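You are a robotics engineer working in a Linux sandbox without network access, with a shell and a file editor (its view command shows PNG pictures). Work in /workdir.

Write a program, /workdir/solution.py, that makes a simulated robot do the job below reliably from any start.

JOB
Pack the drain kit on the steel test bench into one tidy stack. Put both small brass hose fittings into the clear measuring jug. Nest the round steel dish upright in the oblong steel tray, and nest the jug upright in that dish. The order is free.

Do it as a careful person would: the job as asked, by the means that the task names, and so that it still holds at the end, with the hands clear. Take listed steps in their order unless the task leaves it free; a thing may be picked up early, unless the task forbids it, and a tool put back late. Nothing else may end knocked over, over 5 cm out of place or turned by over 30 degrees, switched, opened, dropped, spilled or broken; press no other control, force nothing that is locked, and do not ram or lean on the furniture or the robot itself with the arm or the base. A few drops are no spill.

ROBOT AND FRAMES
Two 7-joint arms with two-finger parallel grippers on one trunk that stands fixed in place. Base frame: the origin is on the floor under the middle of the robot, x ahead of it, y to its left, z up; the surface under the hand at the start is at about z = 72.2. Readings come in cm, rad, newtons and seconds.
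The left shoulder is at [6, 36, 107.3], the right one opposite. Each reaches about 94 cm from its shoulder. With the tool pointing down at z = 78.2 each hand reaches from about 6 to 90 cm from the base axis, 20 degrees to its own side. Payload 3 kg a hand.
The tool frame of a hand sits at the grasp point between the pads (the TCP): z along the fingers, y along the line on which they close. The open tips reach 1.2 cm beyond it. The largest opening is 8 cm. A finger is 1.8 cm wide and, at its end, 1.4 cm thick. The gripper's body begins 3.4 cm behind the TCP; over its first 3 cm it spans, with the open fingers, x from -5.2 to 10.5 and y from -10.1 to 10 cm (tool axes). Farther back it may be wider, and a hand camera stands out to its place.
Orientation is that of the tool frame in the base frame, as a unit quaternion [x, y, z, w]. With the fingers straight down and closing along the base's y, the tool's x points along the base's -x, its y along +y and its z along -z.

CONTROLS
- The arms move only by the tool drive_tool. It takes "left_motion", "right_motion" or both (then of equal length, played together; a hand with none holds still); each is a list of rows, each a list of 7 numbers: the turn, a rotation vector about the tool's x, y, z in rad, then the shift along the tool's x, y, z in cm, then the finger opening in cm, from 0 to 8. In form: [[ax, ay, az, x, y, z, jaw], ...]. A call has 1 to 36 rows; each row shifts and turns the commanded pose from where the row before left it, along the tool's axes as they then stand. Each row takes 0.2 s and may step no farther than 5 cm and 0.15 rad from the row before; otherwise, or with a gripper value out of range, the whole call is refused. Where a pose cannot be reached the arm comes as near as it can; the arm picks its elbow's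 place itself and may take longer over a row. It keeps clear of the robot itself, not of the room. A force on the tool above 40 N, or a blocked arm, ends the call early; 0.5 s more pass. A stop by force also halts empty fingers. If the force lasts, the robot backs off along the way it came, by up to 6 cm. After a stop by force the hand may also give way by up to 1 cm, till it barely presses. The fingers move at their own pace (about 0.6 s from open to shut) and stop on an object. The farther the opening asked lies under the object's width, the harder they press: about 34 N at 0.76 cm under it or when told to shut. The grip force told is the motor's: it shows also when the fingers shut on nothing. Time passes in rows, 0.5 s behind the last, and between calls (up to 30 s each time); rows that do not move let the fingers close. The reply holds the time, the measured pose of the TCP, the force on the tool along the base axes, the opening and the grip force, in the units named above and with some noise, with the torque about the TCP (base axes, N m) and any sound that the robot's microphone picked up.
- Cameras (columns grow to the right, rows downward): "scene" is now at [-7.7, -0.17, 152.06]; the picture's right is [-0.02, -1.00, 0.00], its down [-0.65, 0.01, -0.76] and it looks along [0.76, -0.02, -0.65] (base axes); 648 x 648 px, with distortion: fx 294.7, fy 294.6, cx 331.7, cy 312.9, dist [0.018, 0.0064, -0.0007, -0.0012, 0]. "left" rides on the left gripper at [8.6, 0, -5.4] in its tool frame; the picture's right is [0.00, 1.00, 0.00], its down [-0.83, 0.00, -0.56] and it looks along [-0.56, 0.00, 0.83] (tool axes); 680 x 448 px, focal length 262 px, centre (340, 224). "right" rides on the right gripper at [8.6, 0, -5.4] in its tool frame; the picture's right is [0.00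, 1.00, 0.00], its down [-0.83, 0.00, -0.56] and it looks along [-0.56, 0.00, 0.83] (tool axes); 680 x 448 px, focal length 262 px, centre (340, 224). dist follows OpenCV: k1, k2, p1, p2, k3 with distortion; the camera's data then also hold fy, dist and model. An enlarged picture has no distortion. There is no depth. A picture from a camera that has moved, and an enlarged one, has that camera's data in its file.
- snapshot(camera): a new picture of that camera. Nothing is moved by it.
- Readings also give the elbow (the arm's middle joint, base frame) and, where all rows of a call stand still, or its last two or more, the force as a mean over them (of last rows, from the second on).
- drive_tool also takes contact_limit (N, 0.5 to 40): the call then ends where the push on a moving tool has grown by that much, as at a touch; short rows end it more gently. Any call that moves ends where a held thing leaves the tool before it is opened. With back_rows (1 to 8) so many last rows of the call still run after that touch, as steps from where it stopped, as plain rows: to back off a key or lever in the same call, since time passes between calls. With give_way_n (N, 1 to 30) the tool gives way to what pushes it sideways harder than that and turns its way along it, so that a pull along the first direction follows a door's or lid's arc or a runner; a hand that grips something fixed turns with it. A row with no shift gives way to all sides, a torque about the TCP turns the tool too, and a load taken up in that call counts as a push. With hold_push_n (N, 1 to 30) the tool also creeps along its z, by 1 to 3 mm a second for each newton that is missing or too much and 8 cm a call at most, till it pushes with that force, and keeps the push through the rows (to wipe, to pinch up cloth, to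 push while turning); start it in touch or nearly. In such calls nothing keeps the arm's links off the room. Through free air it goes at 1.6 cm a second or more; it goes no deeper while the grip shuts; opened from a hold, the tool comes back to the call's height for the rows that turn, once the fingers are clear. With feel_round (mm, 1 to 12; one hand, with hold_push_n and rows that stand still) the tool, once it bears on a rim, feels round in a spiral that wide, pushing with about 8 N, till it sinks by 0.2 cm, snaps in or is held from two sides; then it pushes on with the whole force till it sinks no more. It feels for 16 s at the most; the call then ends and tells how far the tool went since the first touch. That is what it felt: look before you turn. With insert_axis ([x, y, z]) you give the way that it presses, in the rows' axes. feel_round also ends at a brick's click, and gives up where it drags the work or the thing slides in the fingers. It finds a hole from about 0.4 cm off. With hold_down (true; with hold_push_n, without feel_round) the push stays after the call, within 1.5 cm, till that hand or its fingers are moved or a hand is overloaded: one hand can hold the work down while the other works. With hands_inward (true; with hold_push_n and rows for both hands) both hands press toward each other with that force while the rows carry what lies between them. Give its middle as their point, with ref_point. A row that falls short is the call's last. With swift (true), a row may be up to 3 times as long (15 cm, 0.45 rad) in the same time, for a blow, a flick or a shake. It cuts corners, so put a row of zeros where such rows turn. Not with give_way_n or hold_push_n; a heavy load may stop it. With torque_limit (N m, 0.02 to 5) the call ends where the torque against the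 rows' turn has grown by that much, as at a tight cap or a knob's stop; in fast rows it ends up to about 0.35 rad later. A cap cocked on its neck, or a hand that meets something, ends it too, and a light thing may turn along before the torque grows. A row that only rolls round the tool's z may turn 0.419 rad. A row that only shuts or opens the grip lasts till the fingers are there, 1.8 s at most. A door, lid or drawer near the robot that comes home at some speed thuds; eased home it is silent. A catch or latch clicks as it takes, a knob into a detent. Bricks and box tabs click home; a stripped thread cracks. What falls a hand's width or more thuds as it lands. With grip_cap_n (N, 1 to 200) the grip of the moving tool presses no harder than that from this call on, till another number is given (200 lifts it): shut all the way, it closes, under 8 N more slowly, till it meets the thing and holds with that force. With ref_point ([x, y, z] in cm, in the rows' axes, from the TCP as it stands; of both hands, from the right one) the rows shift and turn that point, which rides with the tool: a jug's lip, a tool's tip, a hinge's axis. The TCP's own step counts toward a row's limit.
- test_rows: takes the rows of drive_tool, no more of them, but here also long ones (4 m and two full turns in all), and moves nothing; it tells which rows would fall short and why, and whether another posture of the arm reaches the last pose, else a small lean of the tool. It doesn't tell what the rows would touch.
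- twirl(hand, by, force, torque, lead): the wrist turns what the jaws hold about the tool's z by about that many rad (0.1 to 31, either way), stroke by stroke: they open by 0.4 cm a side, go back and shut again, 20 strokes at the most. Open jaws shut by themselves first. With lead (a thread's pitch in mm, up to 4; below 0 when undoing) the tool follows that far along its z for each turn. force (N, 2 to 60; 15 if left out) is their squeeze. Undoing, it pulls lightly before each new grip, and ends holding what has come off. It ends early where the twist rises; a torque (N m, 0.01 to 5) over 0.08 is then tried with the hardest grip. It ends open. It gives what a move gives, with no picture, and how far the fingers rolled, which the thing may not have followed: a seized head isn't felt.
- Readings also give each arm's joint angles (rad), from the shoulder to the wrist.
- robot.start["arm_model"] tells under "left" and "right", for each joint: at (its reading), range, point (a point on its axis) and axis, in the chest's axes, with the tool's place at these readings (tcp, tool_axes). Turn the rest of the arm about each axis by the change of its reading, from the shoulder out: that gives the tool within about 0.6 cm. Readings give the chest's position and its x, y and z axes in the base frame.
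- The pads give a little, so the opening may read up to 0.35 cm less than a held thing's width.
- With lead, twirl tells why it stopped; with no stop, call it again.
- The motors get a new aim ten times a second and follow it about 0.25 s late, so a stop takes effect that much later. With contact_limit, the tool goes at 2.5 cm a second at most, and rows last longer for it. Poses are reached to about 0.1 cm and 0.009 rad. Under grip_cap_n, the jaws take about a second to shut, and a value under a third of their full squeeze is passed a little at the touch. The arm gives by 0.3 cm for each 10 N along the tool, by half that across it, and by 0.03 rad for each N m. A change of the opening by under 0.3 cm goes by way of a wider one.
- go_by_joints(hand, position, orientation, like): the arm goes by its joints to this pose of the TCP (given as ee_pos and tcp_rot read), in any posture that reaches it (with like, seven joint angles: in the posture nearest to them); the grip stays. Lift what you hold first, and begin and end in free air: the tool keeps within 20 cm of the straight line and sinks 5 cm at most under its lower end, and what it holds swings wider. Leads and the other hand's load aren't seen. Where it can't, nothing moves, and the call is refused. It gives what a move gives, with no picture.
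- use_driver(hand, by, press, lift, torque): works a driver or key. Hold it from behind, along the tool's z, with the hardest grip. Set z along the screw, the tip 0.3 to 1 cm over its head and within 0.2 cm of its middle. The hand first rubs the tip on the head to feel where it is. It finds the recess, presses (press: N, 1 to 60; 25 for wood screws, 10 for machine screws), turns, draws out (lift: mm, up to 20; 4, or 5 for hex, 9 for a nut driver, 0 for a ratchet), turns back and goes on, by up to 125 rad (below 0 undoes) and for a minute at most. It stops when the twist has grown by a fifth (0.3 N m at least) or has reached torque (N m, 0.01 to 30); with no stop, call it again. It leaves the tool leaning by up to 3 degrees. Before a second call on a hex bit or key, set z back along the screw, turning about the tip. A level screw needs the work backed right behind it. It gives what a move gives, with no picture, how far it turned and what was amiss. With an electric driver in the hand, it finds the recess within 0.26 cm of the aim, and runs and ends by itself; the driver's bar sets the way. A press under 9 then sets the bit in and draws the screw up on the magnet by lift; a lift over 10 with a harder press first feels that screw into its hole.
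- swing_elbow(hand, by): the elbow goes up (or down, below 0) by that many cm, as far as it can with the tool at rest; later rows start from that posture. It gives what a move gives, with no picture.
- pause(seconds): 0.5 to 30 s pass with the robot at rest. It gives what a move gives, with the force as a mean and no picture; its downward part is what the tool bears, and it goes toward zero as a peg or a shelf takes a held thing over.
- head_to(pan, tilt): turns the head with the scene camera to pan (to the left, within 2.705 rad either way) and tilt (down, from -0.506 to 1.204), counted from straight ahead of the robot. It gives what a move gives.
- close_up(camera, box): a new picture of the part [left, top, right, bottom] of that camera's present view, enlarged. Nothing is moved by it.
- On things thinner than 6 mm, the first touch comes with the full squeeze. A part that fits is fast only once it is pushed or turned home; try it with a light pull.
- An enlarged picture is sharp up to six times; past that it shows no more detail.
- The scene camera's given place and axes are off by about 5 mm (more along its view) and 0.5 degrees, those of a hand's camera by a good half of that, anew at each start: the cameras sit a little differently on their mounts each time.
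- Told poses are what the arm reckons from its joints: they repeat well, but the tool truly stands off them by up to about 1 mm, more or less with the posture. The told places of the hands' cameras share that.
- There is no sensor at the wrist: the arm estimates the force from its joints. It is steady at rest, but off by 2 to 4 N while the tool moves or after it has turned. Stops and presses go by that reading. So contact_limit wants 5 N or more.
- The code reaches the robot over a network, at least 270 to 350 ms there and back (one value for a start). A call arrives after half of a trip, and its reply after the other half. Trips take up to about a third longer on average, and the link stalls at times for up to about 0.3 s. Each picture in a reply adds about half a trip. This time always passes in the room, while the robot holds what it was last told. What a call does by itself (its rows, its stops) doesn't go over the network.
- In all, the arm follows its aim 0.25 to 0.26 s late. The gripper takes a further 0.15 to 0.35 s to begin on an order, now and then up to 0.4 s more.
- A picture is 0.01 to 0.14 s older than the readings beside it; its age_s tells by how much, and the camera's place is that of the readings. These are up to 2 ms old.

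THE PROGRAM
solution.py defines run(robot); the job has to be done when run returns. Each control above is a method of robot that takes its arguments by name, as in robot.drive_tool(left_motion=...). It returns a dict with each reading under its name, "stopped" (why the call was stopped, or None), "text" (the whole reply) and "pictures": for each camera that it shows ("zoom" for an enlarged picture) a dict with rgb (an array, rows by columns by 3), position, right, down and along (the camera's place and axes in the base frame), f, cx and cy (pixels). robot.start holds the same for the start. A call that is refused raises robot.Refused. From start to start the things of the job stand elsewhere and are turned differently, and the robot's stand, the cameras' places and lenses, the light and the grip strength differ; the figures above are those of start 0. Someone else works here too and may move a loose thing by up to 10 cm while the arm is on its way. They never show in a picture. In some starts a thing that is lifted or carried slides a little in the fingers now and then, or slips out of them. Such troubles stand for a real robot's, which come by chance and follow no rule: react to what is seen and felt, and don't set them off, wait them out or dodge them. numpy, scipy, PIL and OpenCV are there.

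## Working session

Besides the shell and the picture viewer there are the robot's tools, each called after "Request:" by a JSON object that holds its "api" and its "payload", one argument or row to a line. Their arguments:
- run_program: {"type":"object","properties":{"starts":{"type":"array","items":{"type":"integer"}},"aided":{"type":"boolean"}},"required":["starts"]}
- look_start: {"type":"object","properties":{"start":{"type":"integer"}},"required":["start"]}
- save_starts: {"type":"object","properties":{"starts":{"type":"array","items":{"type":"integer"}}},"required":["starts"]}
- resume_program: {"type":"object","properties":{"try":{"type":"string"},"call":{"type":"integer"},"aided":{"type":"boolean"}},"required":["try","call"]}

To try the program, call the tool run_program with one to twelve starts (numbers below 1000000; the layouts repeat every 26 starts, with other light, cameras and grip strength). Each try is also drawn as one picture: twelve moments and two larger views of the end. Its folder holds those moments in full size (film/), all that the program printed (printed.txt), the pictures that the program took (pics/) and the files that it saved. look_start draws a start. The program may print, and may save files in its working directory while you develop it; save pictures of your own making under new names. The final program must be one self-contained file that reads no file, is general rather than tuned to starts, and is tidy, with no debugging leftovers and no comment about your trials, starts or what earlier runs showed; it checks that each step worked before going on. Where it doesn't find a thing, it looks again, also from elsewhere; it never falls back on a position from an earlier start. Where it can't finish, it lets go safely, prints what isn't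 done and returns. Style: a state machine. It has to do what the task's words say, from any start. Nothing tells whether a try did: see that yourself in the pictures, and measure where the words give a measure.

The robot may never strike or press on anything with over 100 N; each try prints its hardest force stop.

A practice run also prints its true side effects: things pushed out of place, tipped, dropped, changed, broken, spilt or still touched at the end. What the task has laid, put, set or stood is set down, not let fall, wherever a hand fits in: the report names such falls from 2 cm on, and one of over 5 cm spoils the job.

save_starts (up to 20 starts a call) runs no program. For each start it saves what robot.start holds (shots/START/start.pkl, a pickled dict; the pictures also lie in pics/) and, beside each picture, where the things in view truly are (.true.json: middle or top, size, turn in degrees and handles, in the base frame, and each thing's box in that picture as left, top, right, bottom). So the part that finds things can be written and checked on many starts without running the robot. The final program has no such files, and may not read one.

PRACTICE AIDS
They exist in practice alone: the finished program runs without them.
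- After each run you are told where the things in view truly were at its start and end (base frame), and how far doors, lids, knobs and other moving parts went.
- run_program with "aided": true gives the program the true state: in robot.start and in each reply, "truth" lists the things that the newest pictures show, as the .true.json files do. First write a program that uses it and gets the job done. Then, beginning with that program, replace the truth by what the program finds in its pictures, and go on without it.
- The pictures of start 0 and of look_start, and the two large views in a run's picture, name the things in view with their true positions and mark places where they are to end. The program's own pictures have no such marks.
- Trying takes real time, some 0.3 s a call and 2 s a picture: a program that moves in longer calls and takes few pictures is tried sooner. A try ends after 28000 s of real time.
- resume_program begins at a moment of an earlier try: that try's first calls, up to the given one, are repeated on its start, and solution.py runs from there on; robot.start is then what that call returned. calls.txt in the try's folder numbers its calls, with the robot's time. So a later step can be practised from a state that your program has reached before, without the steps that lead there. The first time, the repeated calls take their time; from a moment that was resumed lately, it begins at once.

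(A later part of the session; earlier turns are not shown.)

```bash
cd /workdir; cat > tab.py <<'E'
import json,pickle,glob
import numpy as np
for i in range(26):
    s=pickle.load(open(f'shots/{i}/start.pkl','rb'))
    th={}
    for c in ['scene','left','right']:
        for t in json.load(open(f'shots/{i}/pics/000_{c}.true.json'))['things']:
            th.setdefault(t['name'],t)
    print(i,'L',s['left_ee_pos'],s['left_tcp_rot'],'R',s['right_ee_pos'],s['right_tcp_rot'],s['head pan, tilt'],s['chest position'])
    for n in sorted(th):
        t=dict(th[n]);t.pop('box',None);t.pop('name')
        print('    ',n,t)
E
python3 tab.py
```

```text
0 L [48.37, 23.69, 108.9] [0.0, 1.0, 0.0, 0.0] R [59.09, -17.28, 114.03] [0.0, 1.0, 0.0, 0.0] [-0.021, 0.714] [0.01, 0.0, 107.31]
     brass hose nipple {'centre': [58.5, -46.9, 73.9], 'size': [3.5, 3.0, 3.5], 'yaw': -159.0, 'tilt': 0, 'foot_top_z': [72.2, 75.7]}
     brass hose union {'centre': [60.6, 14.2, 73.7], 'size': [3.9, 3.4, 3.0], 'yaw': 102.0, 'tilt': 0, 'foot_top_z': [72.2, 75.2]}
     drip tray {'top': [83.9, 17.3, 72.6], 'size': [12.4, 17.4], 'yaw': 89.0}
     jug {'top': [57.0, -8.8, 72.6], 'size': [7.2, 7.2], 'yaw': -86.0}
     measuring jug {'centre': [57.1, -10.3, 79.4], 'size': [17.3, 12.0, 14.5], 'yaw': -86.0, 'tilt': 0, 'foot_top_z': [72.2, 86.7], 'handles': [[57.7, -18.3, 80.2]]}
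     parts dish {'top': [80.8, 35.2, 73.6], 'size': [9.4, 9.4], 'yaw': 6.0}
     steel parts dish {'centre': [80.8, 35.2, 74.3], 'size': [15.0, 14.6, 4.2], 'yaw': 6.0, 'tilt': 0, 'foot_top_z': [72.2, 76.4]}
1 L [57.3, 14.2, 111.28] [-0.001, 1.0, 0.0, -0.001] R [54.42, -40.23, 111.23] [0.0, 1.0, 0.0, 0.0] [0.026, 0.833] [0.0, -0.01, 107.29]
     brass hose nipple {'centre': [69.0, -39.7, 73.9], 'size': [3.5, 3.0, 3.5], 'yaw': -22.0, 'tilt': 0, 'foot_top_z': [72.2, 75.7]}
     brass hose union {'centre': [64.9, -5.2, 73.7], 'size': [3.9, 3.4, 3.0], 'yaw': 141.0, 'tilt': 0, 'foot_top_z': [72.2, 75.2]}
     drip tray {'top': [80.0, -8.5, 72.6], 'size': [12.4, 17.4], 'yaw': -90.0}
     jug {'top': [67.0, -25.5, 72.6], 'size': [7.2, 7.2], 'yaw': -90.0}
     measuring jug {'centre': [67.0, -27.0, 79.4], 'size': [17.3, 12.0, 14.5], 'yaw': -90.0, 'tilt': 0, 'foot_top_z': [72.2, 86.7], 'handles': [[67.0, -35.0, 80.2]]}
     motor shaft {'centre': [67.8, -59.4, 83.5], 'moves': 'turns', 'axis': [0.97, 0.24, 0.0], 'pivot': [70.0, -58.8, 83.4], 'now': 0.0, 'shut_open': [0.0, 360.0]}
     parts dish {'top': [82.3, 13.0, 73.6], 'size': [9.4, 9.4], 'yaw': 83.0}
     steel parts dish {'centre': [82.3, 13.0, 74.3], 'size': [15.0, 14.6, 4.2], 'yaw': 83.0, 'tilt': 0, 'foot_top_z': [72.2, 76.4]}
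2 L [58.94, 31.8, 117.03] [0.0, 1.0, 0.0, 0.001] R [63.5, -16.06, 112.41] [0.0, 1.0, 0.0, 0.0] [-0.021, 0.77] [-0.02, 0.01, 107.3]
     brass hose nipple {'centre': [66.0, -37.1, 73.9], 'size': [3.5, 3.0, 3.5], 'yaw': -134.0, 'tilt': 0, 'foot_top_z': [72.2, 75.7]}
     brass hose union {'centre': [62.7, 14.7, 73.7], 'size': [3.9, 3.4, 3.0], 'yaw': 87.0, 'tilt': 0, 'foot_top_z': [72.2, 75.2]}
     drip tray {'top': [91.5, 21.9, 72.6], 'size': [12.4, 17.4], 'yaw': 175.0}
     jug {'top': [67.2, -7.2, 72.6], 'size': [7.2, 7.2], 'yaw': 177.0}
     measuring jug {'centre': [65.7, -7.1, 79.4], 'size': [17.3, 12.0, 14.5], 'yaw': 177.0, 'tilt': 0, 'foot_top_z': [72.2, 86.7], 'handles': [[57.7, -6.7, 80.2]]}
     motor shaft {'centre': [67.8, -39.4, 83.5], 'moves': 'turns', 'axis': [0.97, 0.24, 0.0], 'pivot': [70.0, -38.8, 83.4], 'now': 0.0, 'shut_open': [0.0, 360.0]}
     parts dish {'top': [66.9, 31.7, 73.6], 'size': [9.4, 9.4], 'yaw': -16.0}
     steel parts dish {'centre': [66.9, 31.7, 74.3], 'size': [15.0, 14.6, 4.2], 'yaw': -16.0, 'tilt': 0, 'foot_top_z': [72.2, 76.4]}
3 L [42.35, 30.15, 110.74] [0.0, 1.0, 0.0, 0.0] R [55.57, -11.32, 117.78] [0.0, 1.0, 0.0, -0.001] [0.07, 1.063] [0.0, 0.02, 107.31]
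     black spray gun {'centre': [55.3, -6.8, 73.8], 'size': [22.3, 14.9, 3.2], 'yaw': -80.0, 'tilt': 0, 'foot_top_z': [72.2, 75.4]}
     brass hose nipple {'centre': [42.2, -37.0, 73.9], 'size': [3.5, 3.0, 3.5], 'yaw': 112.0, 'tilt': 0, 'foot_top_z': [72.2, 75.7]}
     brass hose union {'centre': [33.8, 7.3, 73.7], 'size': [3.9, 3.4, 3.0], 'yaw': -125.0, 'tilt': 0, 'foot_top_z': [72.2, 75.2]}
     drip tray {'top': [58.7, 34.8, 72.6], 'size': [12.4, 17.4], 'yaw': 85.0}
     jug {'top': [33.7, -11.1, 72.6], 'size': [7.2, 7.2], 'yaw': -120.0}
     measuring jug {'centre': [33.0, -12.4, 79.4], 'size': [17.3, 12.0, 14.5], 'yaw': -120.0, 'tilt': 0, 'foot_top_z': [72.2, 86.7], 'handles': [[28.9, -19.3, 80.2]]}
     parts dish {'top': [36.9, 34.5, 73.6], 'size': [9.4, 9.4], 'yaw': 110.0}
     steel drip tray {'centre': [58.7, 34.8, 73.9], 'size': [13.0, 18.0, 3.5], 'yaw': 85.0, 'tilt': 0, 'foot_top_z': [72.2, 75.7]}
     steel parts dish {'centre': [36.9, 34.5, 74.3], 'size': [15.0, 14.6, 4.2], 'yaw': 110.0, 'tilt': 0, 'foot_top_z': [72.2, 76.4]}
4 L [48.75, 16.78, 117.44] [0.0, 1.0, 0.0, 0.001] R [62.77, -26.84, 113.64] [0.0, 1.0, 0.0, 0.0] [-0.059, 0.894] [-0.0, 0.0, 107.3]
     brass hose nipple {'centre': [71.0, -39.3, 73.9], 'size': [3.5, 3.0, 3.5], 'yaw': -87.0, 'tilt': 0, 'foot_top_z': [72.2, 75.7]}
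     brass hose union {'centre': [62.0, -4.8, 73.7], 'size': [3.9, 3.4, 3.0], 'yaw': -90.0, 'tilt': 0, 'foot_top_z': [72.2, 75.2]}
     drip tray {'top': [90.4, 3.3, 72.6], 'size': [12.4, 17.4], 'yaw': 51.0}
     jug {'top': [62.3, -27.2, 72.6], 'size': [7.2, 7.2], 'yaw': 86.0}
     measuring jug {'centre': [62.4, -25.8, 79.4], 'size': [17.3, 12.0, 14.5], 'yaw': 86.0, 'tilt': 0, 'foot_top_z': [72.2, 86.7], 'handles': [[63.0, -17.7, 80.2]]}
     motor shaft {'centre': [67.8, -54.4, 83.5], 'moves': 'turns', 'axis': [0.97, 0.24, 0.0], 'pivot': [70.0, -53.8, 83.4], 'now': 0.0, 'shut_open': [0.0, 360.0]}
     parts dish {'top': [86.8, 26.9, 73.6], 'size': [9.4, 9.4], 'yaw': -5.0}
     steel parts dish {'centre': [86.8, 26.9, 74.3], 'size': [15.0, 14.6, 4.2], 'yaw': -5.0, 'tilt': 0, 'foot_top_z': [72.2, 76.4]}
5 L [58.76, 37.39, 118.01] [0.0, 1.0, 0.0, 0.0] R [64.58, -17.31, 117.4] [0.0, 1.0, 0.0, 0.0] [-0.082, 0.799] [-0.01, 0.01, 107.3]
     brass hose nipple {'centre': [57.5, -26.4, 73.9], 'size': [3.5, 3.0, 3.5], 'yaw': 133.0, 'tilt': 0, 'foot_top_z': [72.2, 75.7]}
     brass hose union {'centre': [50.6, 14.9, 73.7], 'size': [3.9, 3.4, 3.0], 'yaw': 129.0, 'tilt': 0, 'foot_top_z': [72.2, 75.2]}
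     drip tray {'top': [65.5, 14.0, 72.6], 'size': [12.4, 17.4], 'yaw': 73.0}
     drive isolator {'centre': [98.6, 8.9, 120.9], 'handles': [[98.0, 8.9, 120.9]], 'moves': 'turns', 'axis': [1.0, 0.0, 0.0], 'pivot': [99.7, 8.9, 120.9], 'now': 0.0, 'shut_open': [0.0, 90.0]}
     jug {'top': [57.0, -4.3, 72.6], 'size': [7.2, 7.2], 'yaw': -90.0}
     measuring jug {'centre': [57.0, -5.8, 79.4], 'size': [17.3, 12.0, 14.5], 'yaw': -90.0, 'tilt': 0, 'foot_top_z': [72.2, 86.7], 'handles': [[57.0, -13.8, 80.2]]}
     motor shaft {'centre': [57.8, -39.4, 83.5], 'moves': 'turns', 'axis': [0.97, 0.24, 0.0], 'pivot': [60.0, -38.8, 83.4], 'now': 0.0, 'shut_open': [0.0, 360.0]}
     parts dish {'top': [81.3, 39.2, 73.6], 'size': [9.4, 9.4], 'yaw': -55.0}
     speed dial of the drive {'centre': [97.5, -39.6, 113.9], 'handles': [[97.3, -39.6, 113.9]], 'moves': 'turns', 'axis': [1.0, 0.0, 0.0], 'pivot': [98.3, -39.6, 113.9], 'now': 0.0, 'shut_open': [0.0, 240.0]}
     steel parts dish {'centre': [81.3, 39.2, 74.3], 'size': [15.0, 14.6, 4.2], 'yaw': -55.0, 'tilt': 0, 'foot_top_z': [72.2, 76.4]}
     stop key of the drive {'centre': [97.5, -41.2, 118.9], 'handles': [[97.0, -41.2, 118.9]], 'moves': 'slides', 'axis': [1.0, 0.0, 0.0], 'now': -0.0, 'shut_open': [0.0, 0.4]}
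6 L [51.16, 32.05, 113.63] [0.0, 1.0, 0.0, -0.001] R [49.16, -21.41, 116.01] [0.001, 1.0, 0.0, 0.0] [-0.012, 0.993] [-0.01, -0.01, 107.3]
     brass hose nipple {'centre': [67.3, -35.3, 73.9], 'size': [3.5, 3.0, 3.5], 'yaw': 43.0, 'tilt': 0, 'foot_top_z': [72.2, 75.7]}
     brass hose union {'centre': [52.4, 15.0, 73.7], 'size': [3.9, 3.4, 3.0], 'yaw': 179.0, 'tilt': 0, 'foot_top_z': [72.2, 75.2]}
     drip tray {'top': [81.6, 16.3, 72.6], 'size': [12.4, 17.4], 'yaw': 46.0}
     jug {'top': [51.9, -10.6, 72.6], 'size': [7.2, 7.2], 'yaw': -90.0}
     measuring jug {'centre': [51.9, -12.1, 79.4], 'size': [17.3, 12.0, 14.5], 'yaw': -90.0, 'tilt': 0, 'foot_top_z': [72.2, 86.7], 'handles': [[52.0, -20.1, 80.2]]}
     parts dish {'top': [57.7, 31.2, 73.6], 'size': [9.4, 9.4], 'yaw': -59.0}
     steel parts dish {'centre': [57.7, 31.2, 74.3], 'size': [15.0, 14.6, 4.2], 'yaw': -59.0, 'tilt': 0, 'foot_top_z': [72.2, 76.4]}
7 L [54.15, 21.26, 115.78] [0.0, 1.0, 0.0, 0.0] R [49.96, -20.56, 113.74] [0.0, 1.0, 0.0, 0.0] [0.223, 0.707] [-0.01, 0.02, 107.3]
     brass hose nipple {'centre': [56.3, -24.6, 73.9], 'size': [3.5, 3.0, 3.5], 'yaw': 149.0, 'tilt': 0, 'foot_top_z': [72.2, 75.7]}
     brass hose union {'centre': [59.6, 5.0, 73.7], 'size': [3.9, 3.4, 3.0], 'yaw': 29.0, 'tilt': 0, 'foot_top_z': [72.2, 75.2]}
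     drip tray {'top': [78.4, 5.0, 72.6], 'size': [12.4, 17.4], 'yaw': 103.0}
     jug {'top': [58.5, -12.7, 72.6], 'size': [7.2, 7.2], 'yaw': 88.0}
     measuring jug {'centre': [58.6, -11.3, 79.4], 'size': [17.3, 12.0, 14.5], 'yaw': 88.0, 'tilt': 0, 'foot_top_z': [72.2, 86.7], 'handles': [[58.9, -3.2, 80.2]]}
     parts dish {'top': [75.2, 33.2, 73.6], 'size': [9.4, 9.4], 'yaw': -30.0}
     steel parts dish {'centre': [75.2, 33.2, 74.3], 'size': [15.0, 14.6, 4.2], 'yaw': -30.0, 'tilt': 0, 'foot_top_z': [72.2, 76.4]}
8 L [52.55, 16.33, 117.16] [0.0, 1.0, 0.0, 0.0] R [50.67, -31.25, 112.94] [-0.001, 1.0, -0.001, 0.0] [-0.15, 0.675] [0.0, -0.01, 107.29]
     brass hose nipple {'centre': [47.5, -46.1, 73.9], 'size': [3.5, 3.0, 3.5], 'yaw': -98.0, 'tilt': 0, 'foot_top_z': [72.2, 75.7]}
     brass hose union {'centre': [67.0, -5.7, 73.7], 'size': [3.9, 3.4, 3.0], 'yaw': 65.0, 'tilt': 0, 'foot_top_z': [72.2, 75.2]}
     drip tray {'top': [83.9, 0.0, 72.6], 'size': [12.4, 17.4], 'yaw': 133.0}
     jug {'top': [52.3, -19.5, 72.6], 'size': [7.2, 7.2], 'yaw': -101.0}
     measuring jug {'centre': [52.0, -20.9, 79.4], 'size': [17.3, 12.0, 14.5], 'yaw': -101.0, 'tilt': 0, 'foot_top_z': [72.2, 86.7], 'handles': [[50.5, -28.8, 80.2]]}
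     motor shaft {'centre': [57.8, -59.4, 83.5], 'moves': 'turns', 'axis': [0.97, 0.24, 0.0], 'pivot': [60.0, -58.8, 83.4], 'now': 0.0, 'shut_open': [0.0, 360.0]}
     parts dish {'top': [52.2, 8.4, 73.6], 'size': [9.4, 9.4], 'yaw': 170.0}
     steel parts dish {'centre': [52.2, 8.4, 74.3], 'size': [15.0, 14.6, 4.2], 'yaw': 170.0, 'tilt': 0, 'foot_top_z': [72.2, 76.4]}
9 L [46.81, 30.77, 110.14] [0.001, 1.0, 0.001, -0.002] R [62.12, -7.4, 113.28] [0.0, 1.0, 0.0, 0.0] [0.098, 0.759] [0.0, 0.0, 107.3]
     brass hose nipple {'centre': [55.3, -36.4, 73.9], 'size': [3.5, 3.0, 3.5], 'yaw': -104.0, 'tilt': 0, 'foot_top_z': [72.2, 75.7]}
     brass hose union {'centre': [60.0, 19.9, 73.7], 'size': [3.9, 3.4, 3.0], 'yaw': -145.0, 'tilt': 0, 'foot_top_z': [72.2, 75.2]}
     drip tray {'top': [84.1, 28.0, 72.6], 'size': [12.4, 17.4], 'yaw': -13.0}
     drive isolator {'centre': [103.6, -1.1, 120.9], 'handles': [[102.9, -1.1, 120.9]], 'moves': 'turns', 'axis': [1.0, 0.0, 0.0], 'pivot': [104.6, -1.1, 120.9], 'now': 0.0, 'shut_open': [0.0, 90.0]}
     jug {'top': [57.4, -1.2, 72.6], 'size': [7.2, 7.2], 'yaw': -35.0}
     measuring jug {'centre': [58.6, -2.1, 79.4], 'size': [17.3, 12.0, 14.5], 'yaw': -35.0, 'tilt': 0, 'foot_top_z': [72.2, 86.7], 'handles': [[65.2, -6.7, 80.2]]}
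     parts dish {'top': [58.6, 42.3, 73.6], 'size': [9.4, 9.4], 'yaw': 34.0}
     steel parts dish {'centre': [58.6, 42.3, 74.3], 'size': [15.0, 14.6, 4.2], 'yaw': 34.0, 'tilt': 0, 'foot_top_z': [72.2, 76.4]}
10 L [55.14, 27.4, 110.15] [0.0, 1.0, 0.0, 0.0] R [61.78, -19.9, 108.78] [-0.001, 1.0, -0.001, 0.001] [0.009, 0.691] [0.01, 0.0, 107.3]
     black spray gun {'centre': [80.3, -17.1, 73.8], 'size': [22.3, 14.9, 3.2], 'yaw': -80.0, 'tilt': 0, 'foot_top_z': [72.2, 75.4]}
     brass hose nipple {'centre': [53.5, -46.8, 73.9], 'size': [3.5, 3.0, 3.5], 'yaw': 111.0, 'tilt': 0, 'foot_top_z': [72.2, 75.7]}
     brass hose union {'centre': [62.6, 8.8, 73.7], 'size': [3.9, 3.4, 3.0], 'yaw': 167.0, 'tilt': 0, 'foot_top_z': [72.2, 75.2]}
     drip tray {'top': [83.1, 14.1, 72.6], 'size': [12.4, 17.4], 'yaw': -67.0}
     jug {'top': [60.2, -10.8, 72.6], 'size': [7.2, 7.2], 'yaw': 93.0}
     measuring jug {'centre': [60.1, -9.4, 79.4], 'size': [17.3, 12.0, 14.5], 'yaw': 93.0, 'tilt': 0, 'foot_top_z': [72.2, 86.7], 'handles': [[59.6, -1.3, 80.2]]}
     motor shaft {'centre': [62.8, -49.4, 83.5], 'moves': 'turns', 'axis': [0.97, 0.24, 0.0], 'pivot': [65.0, -48.8, 83.4], 'now': 0.0, 'shut_open': [0.0, 360.0]}
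     parts dish {'top': [64.7, 42.2, 73.6], 'size': [9.4, 9.4], 'yaw': -37.0}
     steel parts dish {'centre': [64.7, 42.2, 74.3], 'size': [15.0, 14.6, 4.2], 'yaw': -37.0, 'tilt': 0, 'foot_top_z': [72.2, 76.4]}
11 L [49.57, 20.54, 109.41] [-0.001, 1.0, 0.0, 0.0] R [54.67, -17.16, 109.63] [0.0, 1.0, 0.0, 0.0] [0.037, 0.698] [0.01, -0.02, 107.3]
     brass hose nipple {'centre': [53.3, -34.8, 73.9], 'size': [3.5, 3.0, 3.5], 'yaw': -86.0, 'tilt': 0, 'foot_top_z': [72.2, 75.7]}
     brass hose union {'centre': [73.9, 15.9, 73.7], 'size': [3.9, 3.4, 3.0], 'yaw': 51.0, 'tilt': 0, 'foot_top_z': [72.2, 75.2]}
     drip tray {'top': [88.3, 15.8, 72.6], 'size': [12.4, 17.4], 'yaw': 16.0}
     jug {'top': [56.8, -16.5, 72.6], 'size': [7.2, 7.2], 'yaw': 14.0}
     measuring jug {'centre': [58.2, -16.2, 79.4], 'size': [17.3, 12.0, 14.5], 'yaw': 14.0, 'tilt': 0, 'foot_top_z': [72.2, 86.7], 'handles': [[66.0, -14.2, 80.2]]}
     parts dish {'top': [57.0, 25.3, 73.6], 'size': [9.4, 9.4], 'yaw': -7.0}
     steel parts dish {'centre': [57.0, 25.3, 74.3], 'size': [15.0, 14.6, 4.2], 'yaw': -7.0, 'tilt': 0, 'foot_top_z': [72.2, 76.4]}
12 L [55.96, 30.96, 108.99] [0.001, 1.0, -0.001, 0.001] R [54.49, -12.91, 109.96] [0.0, 1.0, 0.0, 0.0] [0.054, 0.775] [0.01, 0.0, 107.3]
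     brass hose nipple {'centre': [60.3, -19.5, 73.9], 'size': [3.5, 3.0, 3.5], 'yaw': -150.0, 'tilt': 0, 'foot_top_z': [72.2, 75.7]}
     brass hose union {'centre': [72.8, 13.3, 73.7], 'size': [3.9, 3.4, 3.0], 'yaw': 175.0, 'tilt': 0, 'foot_top_z': [72.2, 75.2]}
     drip tray {'top': [85.2, 16.6, 72.6], 'size': [12.4, 17.4], 'yaw': 170.0}
     jug {'top': [59.3, -2.9, 72.6], 'size': [7.2, 7.2], 'yaw': -105.0}
     measuring jug {'centre': [58.9, -4.3, 79.4], 'size': [17.3, 12.0, 14.5], 'yaw': -105.0, 'tilt': 0, 'foot_top_z': [72.2, 86.7], 'handles': [[56.9, -12.1, 80.2]]}
     parts dish {'top': [76.8, 39.5, 73.6], 'size': [9.4, 9.4], 'yaw': 74.0}
     steel parts dish {'centre': [76.8, 39.5, 74.3], 'size': [15.0, 14.6, 4.2], 'yaw': 74.0, 'tilt': 0, 'foot_top_z': [72.2, 76.4]}
13 L [49.32, 29.79, 118.73] [0.001, 1.0, 0.001, -0.001] R [55.35, -18.68, 108.83] [0.0, 1.0, 0.0, 0.0] [0.119, 0.895] [0.02, 0.01, 107.3]
     brass hose nipple {'centre': [60.1, -34.0, 73.9], 'size': [3.5, 3.0, 3.5], 'yaw': -142.0, 'tilt': 0, 'foot_top_z': [72.2, 75.7]}
     brass hose union {'centre': [61.2, 22.4, 73.7], 'size': [3.9, 3.4, 3.0], 'yaw': -180.0, 'tilt': 0, 'foot_top_z': [72.2, 75.2]}
     drip tray {'top': [61.7, 33.9, 72.6], 'size': [12.4, 17.4], 'yaw': 98.0}
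     jug {'top': [60.7, -11.3, 72.6], 'size': [7.2, 7.2], 'yaw': 98.0}
     measuring jug {'centre': [60.5, -9.9, 79.4], 'size': [17.3, 12.0, 14.5], 'yaw': 98.0, 'tilt': 0, 'foot_top_z': [72.2, 86.7], 'handles': [[59.4, -1.9, 80.2]]}
     motor shaft {'centre': [62.8, -54.4, 83.5], 'moves': 'turns', 'axis': [0.97, 0.24, 0.0], 'pivot': [65.0, -53.8, 83.4], 'now': 0.0, 'shut_open': [0.0, 360.0]}
     parts dish {'top': [85.7, 40.0, 73.6], 'size': [9.4, 9.4], 'yaw': 103.0}
     steel parts dish {'centre': [85.7, 40.0, 74.3], 'size': [15.0, 14.6, 4.2], 'yaw': 103.0, 'tilt': 0, 'foot_top_z': [72.2, 76.4]}
14 L [52.91, 40.63, 113.32] [0.001, 1.0, 0.0, 0.0] R [41.15, -58.89, 110.05] [-0.001, 1.0, 0.0, -0.001] [0.192, 0.667] [-0.01, -0.02, 107.31]
     brass hose nipple {'centre': [79.5, -19.3, 73.9], 'size': [3.5, 3.0, 3.5], 'yaw': 84.0, 'tilt': 0, 'foot_top_z': [72.2, 75.7]}
     brass hose union {'centre': [69.7, 25.0, 73.7], 'size': [3.9, 3.4, 3.0], 'yaw': 42.0, 'tilt': 0, 'foot_top_z': [72.2, 75.2]}
     drip tray {'top': [87.5, 24.6, 72.6], 'size': [12.4, 17.4], 'yaw': -71.0}
     jug {'top': [63.3, -11.0, 72.6], 'size': [7.2, 7.2], 'yaw': -63.0}
     measuring jug {'centre': [64.0, -12.3, 79.4], 'size': [17.3, 12.0, 14.5], 'yaw': -63.0, 'tilt': 0, 'foot_top_z': [72.2, 86.7], 'handles': [[67.6, -19.5, 80.2]]}
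     motor shaft {'centre': [67.8, -54.4, 83.5], 'moves': 'turns', 'axis': [0.97, 0.24, 0.0], 'pivot': [70.0, -53.8, 83.4], 'now': 0.0, 'shut_open': [0.0, 360.0]}
     parts dish {'top': [66.9, 39.4, 73.6], 'size': [9.4, 9.4], 'yaw': 10.0}
     steel parts dish {'centre': [66.9, 39.4, 74.3], 'size': [15.0, 14.6, 4.2], 'yaw': 10.0, 'tilt': 0, 'foot_top_z': [72.2, 76.4]}
15 L [46.0, 25.73, 108.94] [-0.001, 1.0, -0.001, -0.001] R [50.73, -15.59, 112.75] [0.0, 1.0, 0.0, 0.0] [-0.091, 0.897] [0.01, 0.0, 107.31]
     brass hose nipple {'centre': [62.0, -32.4, 73.9], 'size': [3.5, 3.0, 3.5], 'yaw': 116.0, 'tilt': 0, 'foot_top_z': [72.2, 75.7]}
     brass hose union {'centre': [70.0, 12.4, 73.7], 'size': [3.9, 3.4, 3.0], 'yaw': -25.0, 'tilt': 0, 'foot_top_z': [72.2, 75.2]}
     drip tray {'top': [85.2, 17.1, 72.6], 'size': [12.4, 17.4], 'yaw': -88.0}
     jug {'top': [67.0, -2.9, 72.6], 'size': [7.2, 7.2], 'yaw': -90.0}
     measuring jug {'centre': [67.0, -4.4, 79.4], 'size': [17.3, 12.0, 14.5], 'yaw': -90.0, 'tilt': 0, 'foot_top_z': [72.2, 86.7], 'handles': [[67.0, -12.4, 80.2]]}
     parts dish {'top': [89.6, 33.8, 73.6], 'size': [9.4, 9.4], 'yaw': 177.0}
     steel parts dish {'centre': [89.6, 33.8, 74.3], 'size': [15.0, 14.6, 4.2], 'yaw': 177.0, 'tilt': 0, 'foot_top_z': [72.2, 76.4]}
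16 L [46.91, 49.3, 110.46] [0.0, 1.0, 0.0, 0.0] R [33.24, 5.25, 118.28] [0.001, 1.0, 0.0, 0.0] [0.609, 0.902] [-0.01, -0.0, 107.31]
     black filter housing {'centre': [72.1, 60.3, 76.6], 'size': [10.6, 8.2, 8.8], 'yaw': -45.0, 'tilt': 0, 'foot_top_z': [72.2, 80.9]}
     black spray gun {'centre': [64.1, 44.6, 73.8], 'size': [22.3, 14.9, 3.2], 'yaw': -35.0, 'tilt': 0, 'foot_top_z': [72.2, 75.4]}
     brass hose nipple {'centre': [75.2, 7.8, 73.9], 'size': [3.5, 3.0, 3.5], 'yaw': -75.0, 'tilt': 0, 'foot_top_z': [72.2, 75.7]}
     brass hose union {'centre': [33.0, 48.3, 73.7], 'size': [3.9, 3.4, 3.0], 'yaw': -112.0, 'tilt': 0, 'foot_top_z': [72.2, 75.2]}
     drip tray {'top': [41.4, 62.8, 72.6], 'size': [12.4, 17.4], 'yaw': 151.0}
     jug {'top': [46.4, 36.5, 72.6], 'size': [7.2, 7.2], 'yaw': -45.0}
     measuring jug {'centre': [47.4, 35.5, 79.4], 'size': [17.3, 12.0, 14.5], 'yaw': -45.0, 'tilt': 0, 'foot_top_z': [72.2, 86.7], 'handles': [[53.1, 29.8, 80.2]]}
     steel drip tray {'centre': [41.4, 62.8, 73.9], 'size': [13.0, 18.0, 3.5], 'yaw': 151.0, 'tilt': 0, 'foot_top_z': [72.2, 75.7]}
     steel parts dish {'centre': [25.1, 75.2, 74.3], 'size': [15.0, 14.6, 4.2], 'yaw': -77.0, 'tilt': 0, 'foot_top_z': [72.2, 76.4]}
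17 L [51.18, 34.64, 109.36] [0.0, 1.0, 0.0, 0.0] R [65.67, -10.22, 113.72] [-0.001, 1.0, 0.0, 0.001] [0.141, 0.661] [-0.01, 0.01, 107.3]
     black spray gun {'centre': [75.3, -1.8, 73.8], 'size': [22.3, 14.9, 3.2], 'yaw': -80.0, 'tilt': 0, 'foot_top_z': [72.2, 75.4]}
     brass hose nipple {'centre': [49.8, -38.2, 73.9], 'size': [3.5, 3.0, 3.5], 'yaw': 106.0, 'tilt': 0, 'foot_top_z': [72.2, 75.7]}
     brass hose union {'centre': [53.3, 20.8, 73.7], 'size': [3.9, 3.4, 3.0], 'yaw': 85.0, 'tilt': 0, 'foot_top_z': [72.2, 75.2]}
     drip tray {'top': [81.4, 26.3, 72.6], 'size': [12.4, 17.4], 'yaw': 112.0}
     jug {'top': [53.0, -3.7, 72.6], 'size': [7.2, 7.2], 'yaw': -50.0}
     measuring jug {'centre': [53.9, -4.8, 79.4], 'size': [17.3, 12.0, 14.5], 'yaw': -50.0, 'tilt': 0, 'foot_top_z': [72.2, 86.7], 'handles': [[59.2, -10.9, 80.2]]}
     parts dish {'top': [54.5, 39.2, 73.6], 'size': [9.4, 9.4], 'yaw': 15.0}
     steel parts dish {'centre': [54.5, 39.2, 74.3], 'size': [15.0, 14.6, 4.2], 'yaw': 15.0, 'tilt': 0, 'foot_top_z': [72.2, 76.4]}
18 L [58.93, 22.73, 113.29] [-0.001, 1.0, 0.0, 0.0] R [55.62, -27.09, 116.95] [0.0, 1.0, 0.0, 0.0] [-0.019, 0.773] [-0.01, -0.01, 107.31]
     brass hose nipple {'centre': [59.5, -37.4, 73.9], 'size': [3.5, 3.0, 3.5], 'yaw': -137.0, 'tilt': 0, 'foot_top_z': [72.2, 75.7]}
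     brass hose union {'centre': [61.1, 6.9, 73.7], 'size': [3.9, 3.4, 3.0], 'yaw': 85.0, 'tilt': 0, 'foot_top_z': [72.2, 75.2]}
     drip tray {'top': [85.7, 25.6, 72.6], 'size': [12.4, 17.4], 'yaw': -64.0}
     jug {'top': [62.0, -8.5, 72.6], 'size': [7.2, 7.2], 'yaw': -90.0}
     measuring jug {'centre': [62.0, -10.0, 79.4], 'size': [17.3, 12.0, 14.5], 'yaw': -90.0, 'tilt': 0, 'foot_top_z': [72.2, 86.7], 'handles': [[62.0, -18.0, 80.2]]}
     parts dish {'top': [64.2, 20.8, 73.6], 'size': [9.4, 9.4], 'yaw': -178.0}
     steel parts dish {'centre': [64.2, 20.8, 74.3], 'size': [15.0, 14.6, 4.2], 'yaw': -178.0, 'tilt': 0, 'foot_top_z': [72.2, 76.4]}
19 L [50.72, 21.66, 110.78] [0.0, 1.0, 0.0, 0.001] R [62.1, -15.42, 117.38] [0.0, 1.0, 0.0, 0.0] [-0.063, 0.777] [-0.01, -0.02, 107.3]
     brass hose nipple {'centre': [55.0, -48.3, 73.9], 'size': [3.5, 3.0, 3.5], 'yaw': -117.0, 'tilt': 0, 'foot_top_z': [72.2, 75.7]}
     brass hose union {'centre': [62.4, 11.7, 73.7], 'size': [3.9, 3.4, 3.0], 'yaw': 3.0, 'tilt': 0, 'foot_top_z': [72.2, 75.2]}
     drip tray {'top': [84.4, 20.0, 72.6], 'size': [12.4, 17.4], 'yaw': 42.0}
     drive isolator {'centre': [103.6, -11.1, 120.9], 'handles': [[102.9, -11.1, 120.9]], 'moves': 'turns', 'axis': [1.0, 0.0, 0.0], 'pivot': [104.6, -11.1, 120.9], 'now': 0.0, 'shut_open': [0.0, 90.0]}
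     jug {'top': [61.5, -7.1, 72.6], 'size': [7.2, 7.2], 'yaw': -173.0}
     measuring jug {'centre': [60.0, -7.3, 79.4], 'size': [17.3, 12.0, 14.5], 'yaw': -173.0, 'tilt': 0, 'foot_top_z': [72.2, 86.7], 'handles': [[52.1, -8.2, 80.2]]}
     parts dish {'top': [58.9, 32.5, 73.6], 'size': [9.4, 9.4], 'yaw': 107.0}
     steel parts dish {'centre': [58.9, 32.5, 74.3], 'size': [15.0, 14.6, 4.2], 'yaw': 107.0, 'tilt': 0, 'foot_top_z': [72.2, 76.4]}
20 L [46.36, 27.82, 109.04] [0.0, 1.0, 0.0, 0.0] R [48.55, -19.81, 110.77] [0.0, 1.0, 0.0, 0.0] [0.169, 0.761] [-0.01, 0.0, 107.29]
     brass hose nipple {'centre': [74.1, -26.7, 73.9], 'size': [3.5, 3.0, 3.5], 'yaw': -35.0, 'tilt': 0, 'foot_top_z': [72.2, 75.7]}
     brass hose union {'centre': [67.0, 14.0, 73.7], 'size': [3.9, 3.4, 3.0], 'yaw': 64.0, 'tilt': 0, 'foot_top_z': [72.2, 75.2]}
     drip tray {'top': [85.0, 12.5, 72.6], 'size': [12.4, 17.4], 'yaw': 81.0}
     jug {'top': [63.3, -13.5, 72.6], 'size': [7.2, 7.2], 'yaw': 18.0}
     measuring jug {'centre': [64.7, -13.1, 79.4], 'size': [17.3, 12.0, 14.5], 'yaw': 18.0, 'tilt': 0, 'foot_top_z': [72.2, 86.7], 'handles': [[72.3, -10.6, 80.2]]}
     parts dish {'top': [86.3, 31.6, 73.6], 'size': [9.4, 9.4], 'yaw': 19.0}
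     steel parts dish {'centre': [86.3, 31.6, 74.3], 'size': [15.0, 14.6, 4.2], 'yaw': 19.0, 'tilt': 0, 'foot_top_z': [72.2, 76.4]}
21 L [46.99, 31.71, 108.61] [0.001, 1.0, 0.0, 0.0] R [57.81, -8.36, 116.85] [0.001, 1.0, 0.0, 0.0] [0.115, 0.892] [-0.01, 0.0, 107.31]
     brass hose nipple {'centre': [52.8, -26.3, 73.9], 'size': [3.5, 3.0, 3.5], 'yaw': 55.0, 'tilt': 0, 'foot_top_z': [72.2, 75.7]}
     brass hose union {'centre': [50.9, 22.3, 73.7], 'size': [3.9, 3.4, 3.0], 'yaw': 44.0, 'tilt': 0, 'foot_top_z': [72.2, 75.2]}
     drip tray {'top': [81.7, 27.0, 72.6], 'size': [12.4, 17.4], 'yaw': -76.0}
     drive isolator {'centre': [98.6, -1.1, 120.9], 'handles': [[97.9, -1.1, 120.9]], 'moves': 'turns', 'axis': [1.0, 0.0, 0.0], 'pivot': [99.6, -1.1, 120.9], 'now': 0.0, 'shut_open': [0.0, 90.0]}
     jug {'top': [56.1, -4.7, 72.6], 'size': [7.2, 7.2], 'yaw': 88.0}
     measuring jug {'centre': [56.1, -3.2, 79.4], 'size': [17.3, 12.0, 14.5], 'yaw': 88.0, 'tilt': 0, 'foot_top_z': [72.2, 86.7], 'handles': [[56.4, 4.8, 80.2]]}
     parts dish {'top': [55.3, 35.7, 73.6], 'size': [9.4, 9.4], 'yaw': -108.0}
     steel parts dish {'centre': [55.3, 35.7, 74.3], 'size': [15.0, 14.6, 4.2], 'yaw': -108.0, 'tilt': 0, 'foot_top_z': [72.2, 76.4]}
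22 L [44.58, 26.19, 115.68] [0.0, 1.0, -0.001, 0.0] R [56.72, -15.74, 111.11] [0.0, 1.0, 0.0, 0.0] [0.101, 0.578] [0.0, -0.01, 107.28]
     brass hose nipple {'centre': [69.1, -29.1, 73.9], 'size': [3.5, 3.0, 3.5], 'yaw': -67.0, 'tilt': 0, 'foot_top_z': [72.2, 75.7]}
     brass hose union {'centre': [62.5, 26.5, 73.7], 'size': [3.9, 3.4, 3.0], 'yaw': 178.0, 'tilt': 0, 'foot_top_z': [72.2, 75.2]}
     drip tray {'top': [80.0, 19.7, 72.6], 'size': [12.4, 17.4], 'yaw': -90.0}
     jug {'top': [64.3, -1.8, 72.6], 'size': [7.2, 7.2], 'yaw': 96.0}
     measuring jug {'centre': [64.1, -0.3, 79.4], 'size': [17.3, 12.0, 14.5], 'yaw': 96.0, 'tilt': 0, 'foot_top_z': [72.2, 86.7], 'handles': [[63.3, 7.6, 80.2]]}
     parts dish {'top': [82.0, 37.9, 73.6], 'size': [9.4, 9.4], 'yaw': -46.0}
     steel parts dish {'centre': [82.0, 37.9, 74.3], 'size': [15.0, 14.6, 4.2], 'yaw': -46.0, 'tilt': 0, 'foot_top_z': [72.2, 76.4]}
23 L [53.25, 30.42, 110.51] [0.0, 1.0, 0.0, 0.0] R [58.97, -24.03, 110.48] [0.0, 1.0, 0.0, 0.0] [-0.044, 0.691] [-0.0, 0.01, 107.29]
     black filter housing {'centre': [82.0, -11.9, 76.6], 'size': [10.6, 8.2, 8.8], 'yaw': -90.0, 'tilt': 0, 'foot_top_z': [72.2, 80.9]}
     black spray gun {'centre': [65.3, -17.3, 73.8], 'size': [22.3, 14.9, 3.2], 'yaw': -80.0, 'tilt': 0, 'foot_top_z': [72.2, 75.4]}
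     brass hose nipple {'centre': [45.2, -49.4, 73.9], 'size': [3.5, 3.0, 3.5], 'yaw': -143.0, 'tilt': 0, 'foot_top_z': [72.2, 75.7]}
     brass hose union {'centre': [47.9, 7.1, 73.7], 'size': [3.9, 3.4, 3.0], 'yaw': 108.0, 'tilt': 0, 'foot_top_z': [72.2, 75.2]}
     drip tray {'top': [71.4, 14.7, 72.6], 'size': [12.4, 17.4], 'yaw': -123.0}
     drive isolator {'centre': [88.6, -1.1, 120.9], 'handles': [[87.9, -1.1, 120.9]], 'moves': 'turns', 'axis': [1.0, 0.0, 0.0], 'pivot': [89.6, -1.1, 120.9], 'now': 0.0, 'shut_open': [0.0, 90.0]}
     jug {'top': [46.4, -15.3, 72.6], 'size': [7.2, 7.2], 'yaw': 106.0}
     measuring jug {'centre': [46.0, -13.9, 79.4], 'size': [17.3, 12.0, 14.5], 'yaw': 106.0, 'tilt': 0, 'foot_top_z': [72.2, 86.7], 'handles': [[43.7, -6.2, 80.2]]}
     motor shaft {'centre': [47.8, -49.4, 83.5], 'moves': 'turns', 'axis': [0.97, 0.24, 0.0], 'pivot': [50.0, -48.8, 83.4], 'now': 0.0, 'shut_open': [0.0, 360.0]}
     parts dish {'top': [54.3, 38.2, 73.6], 'size': [9.4, 9.4], 'yaw': 49.0}
     steel drip tray {'centre': [71.4, 14.7, 73.9], 'size': [13.0, 18.0, 3.5], 'yaw': -123.0, 'tilt': 0, 'foot_top_z': [72.2, 75.7]}
     steel parts dish {'centre': [54.3, 38.2, 74.3], 'size': [15.0, 14.6, 4.2], 'yaw': 49.0, 'tilt': 0, 'foot_top_z': [72.2, 76.4]}
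24 L [62.16, 27.35, 118.58] [0.0, 1.0, 0.0, 0.0] R [58.11, -31.57, 109.53] [0.0, 1.0, 0.001, 0.0] [-0.04, 0.702] [0.0, -0.0, 107.3]
     brass hose nipple {'centre': [59.3, -50.8, 73.9], 'size': [3.5, 3.0, 3.5], 'yaw': -23.0, 'tilt': 0, 'foot_top_z': [72.2, 75.7]}
     brass hose union {'centre': [72.8, 4.3, 73.7], 'size': [3.9, 3.4, 3.0], 'yaw': 87.0, 'tilt': 0, 'foot_top_z': [72.2, 75.2]}
     drip tray {'top': [90.4, 5.1, 72.6], 'size': [12.4, 17.4], 'yaw': -107.0}
     jug {'top': [61.0, -29.4, 72.6], 'size': [7.2, 7.2], 'yaw': 95.0}
     measuring jug {'centre': [60.9, -28.0, 79.4], 'size': [17.3, 12.0, 14.5], 'yaw': 95.0, 'tilt': 0, 'foot_top_z': [72.2, 86.7], 'handles': [[60.2, -19.9, 80.2]]}
     motor shaft {'centre': [67.8, -54.4, 83.5], 'moves': 'turns', 'axis': [0.97, 0.24, 0.0], 'pivot': [70.0, -53.8, 83.4], 'now': 0.0, 'shut_open': [0.0, 360.0]}
     parts dish {'top': [76.4, 37.4, 73.6], 'size': [9.4, 9.4], 'yaw': -79.0}
     steel parts dish {'centre': [76.4, 37.4, 74.3], 'size': [15.0, 14.6, 4.2], 'yaw': -79.0, 'tilt': 0, 'foot_top_z': [72.2, 76.4]}
25 L [45.75, 30.98, 109.55] [0.0, 1.0, 0.0, 0.0] R [51.79, -10.34, 109.89] [0.001, 1.0, 0.0, 0.0] [-0.077, 0.778] [0.0, -0.01, 107.31]
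     brass hose nipple {'centre': [65.1, -23.0, 73.9], 'size': [3.5, 3.0, 3.5], 'yaw': 117.0, 'tilt': 0, 'foot_top_z': [72.2, 75.7]}
     brass hose union {'centre': [56.2, 20.4, 73.7], 'size': [3.9, 3.4, 3.0], 'yaw': -154.0, 'tilt': 0, 'foot_top_z': [72.2, 75.2]}
     drip tray {'top': [82.1, 15.5, 72.6], 'size': [12.4, 17.4], 'yaw': 82.0}
     jug {'top': [56.4, -2.4, 72.6], 'size': [7.2, 7.2], 'yaw': -100.0}
     measuring jug {'centre': [56.2, -3.9, 79.4], 'size': [17.3, 12.0, 14.5], 'yaw': -100.0, 'tilt': 0, 'foot_top_z': [72.2, 86.7], 'handles': [[54.8, -11.8, 80.2]]}
     parts dish {'top': [81.3, 39.7, 73.6], 'size': [9.4, 9.4], 'yaw': 37.0}
     steel parts dish {'centre': [81.3, 39.7, 74.3], 'size': [15.0, 14.6, 4.2], 'yaw': 37.0, 'tilt': 0, 'foot_top_z': [72.2, 76.4]}
```

```bash
cd /workdir; mkdir -p v; python3 -c "
import pickle,numpy as np,cv2
from PIL import Image
for g in range(0,26,9):
    ims=[]
    for i in range(g,g+9):
        if i>25: ims.append(np.zeros_like(ims[0]));continue
        s=pickle.load(open(f'shots/{i}/start.pkl','rb'))
        im=s['pictures']['scene']['rgb'][200:450,130:550].copy()
        im=cv2.resize(im,None,fx=1.5,fy=1.5,interpolation=cv2.INTER_CUBIC)
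        cv2.putText(im,str(i),(5,25),0,0.8,(255,255,0),2)
        ims.append(im)
    Image.fromarray(np.vstack([np.hstack(ims[r*3:r*3+3]) for r in range(3)])).save(f'v/scene{g}.png')
"
```

```text
(no output)
```

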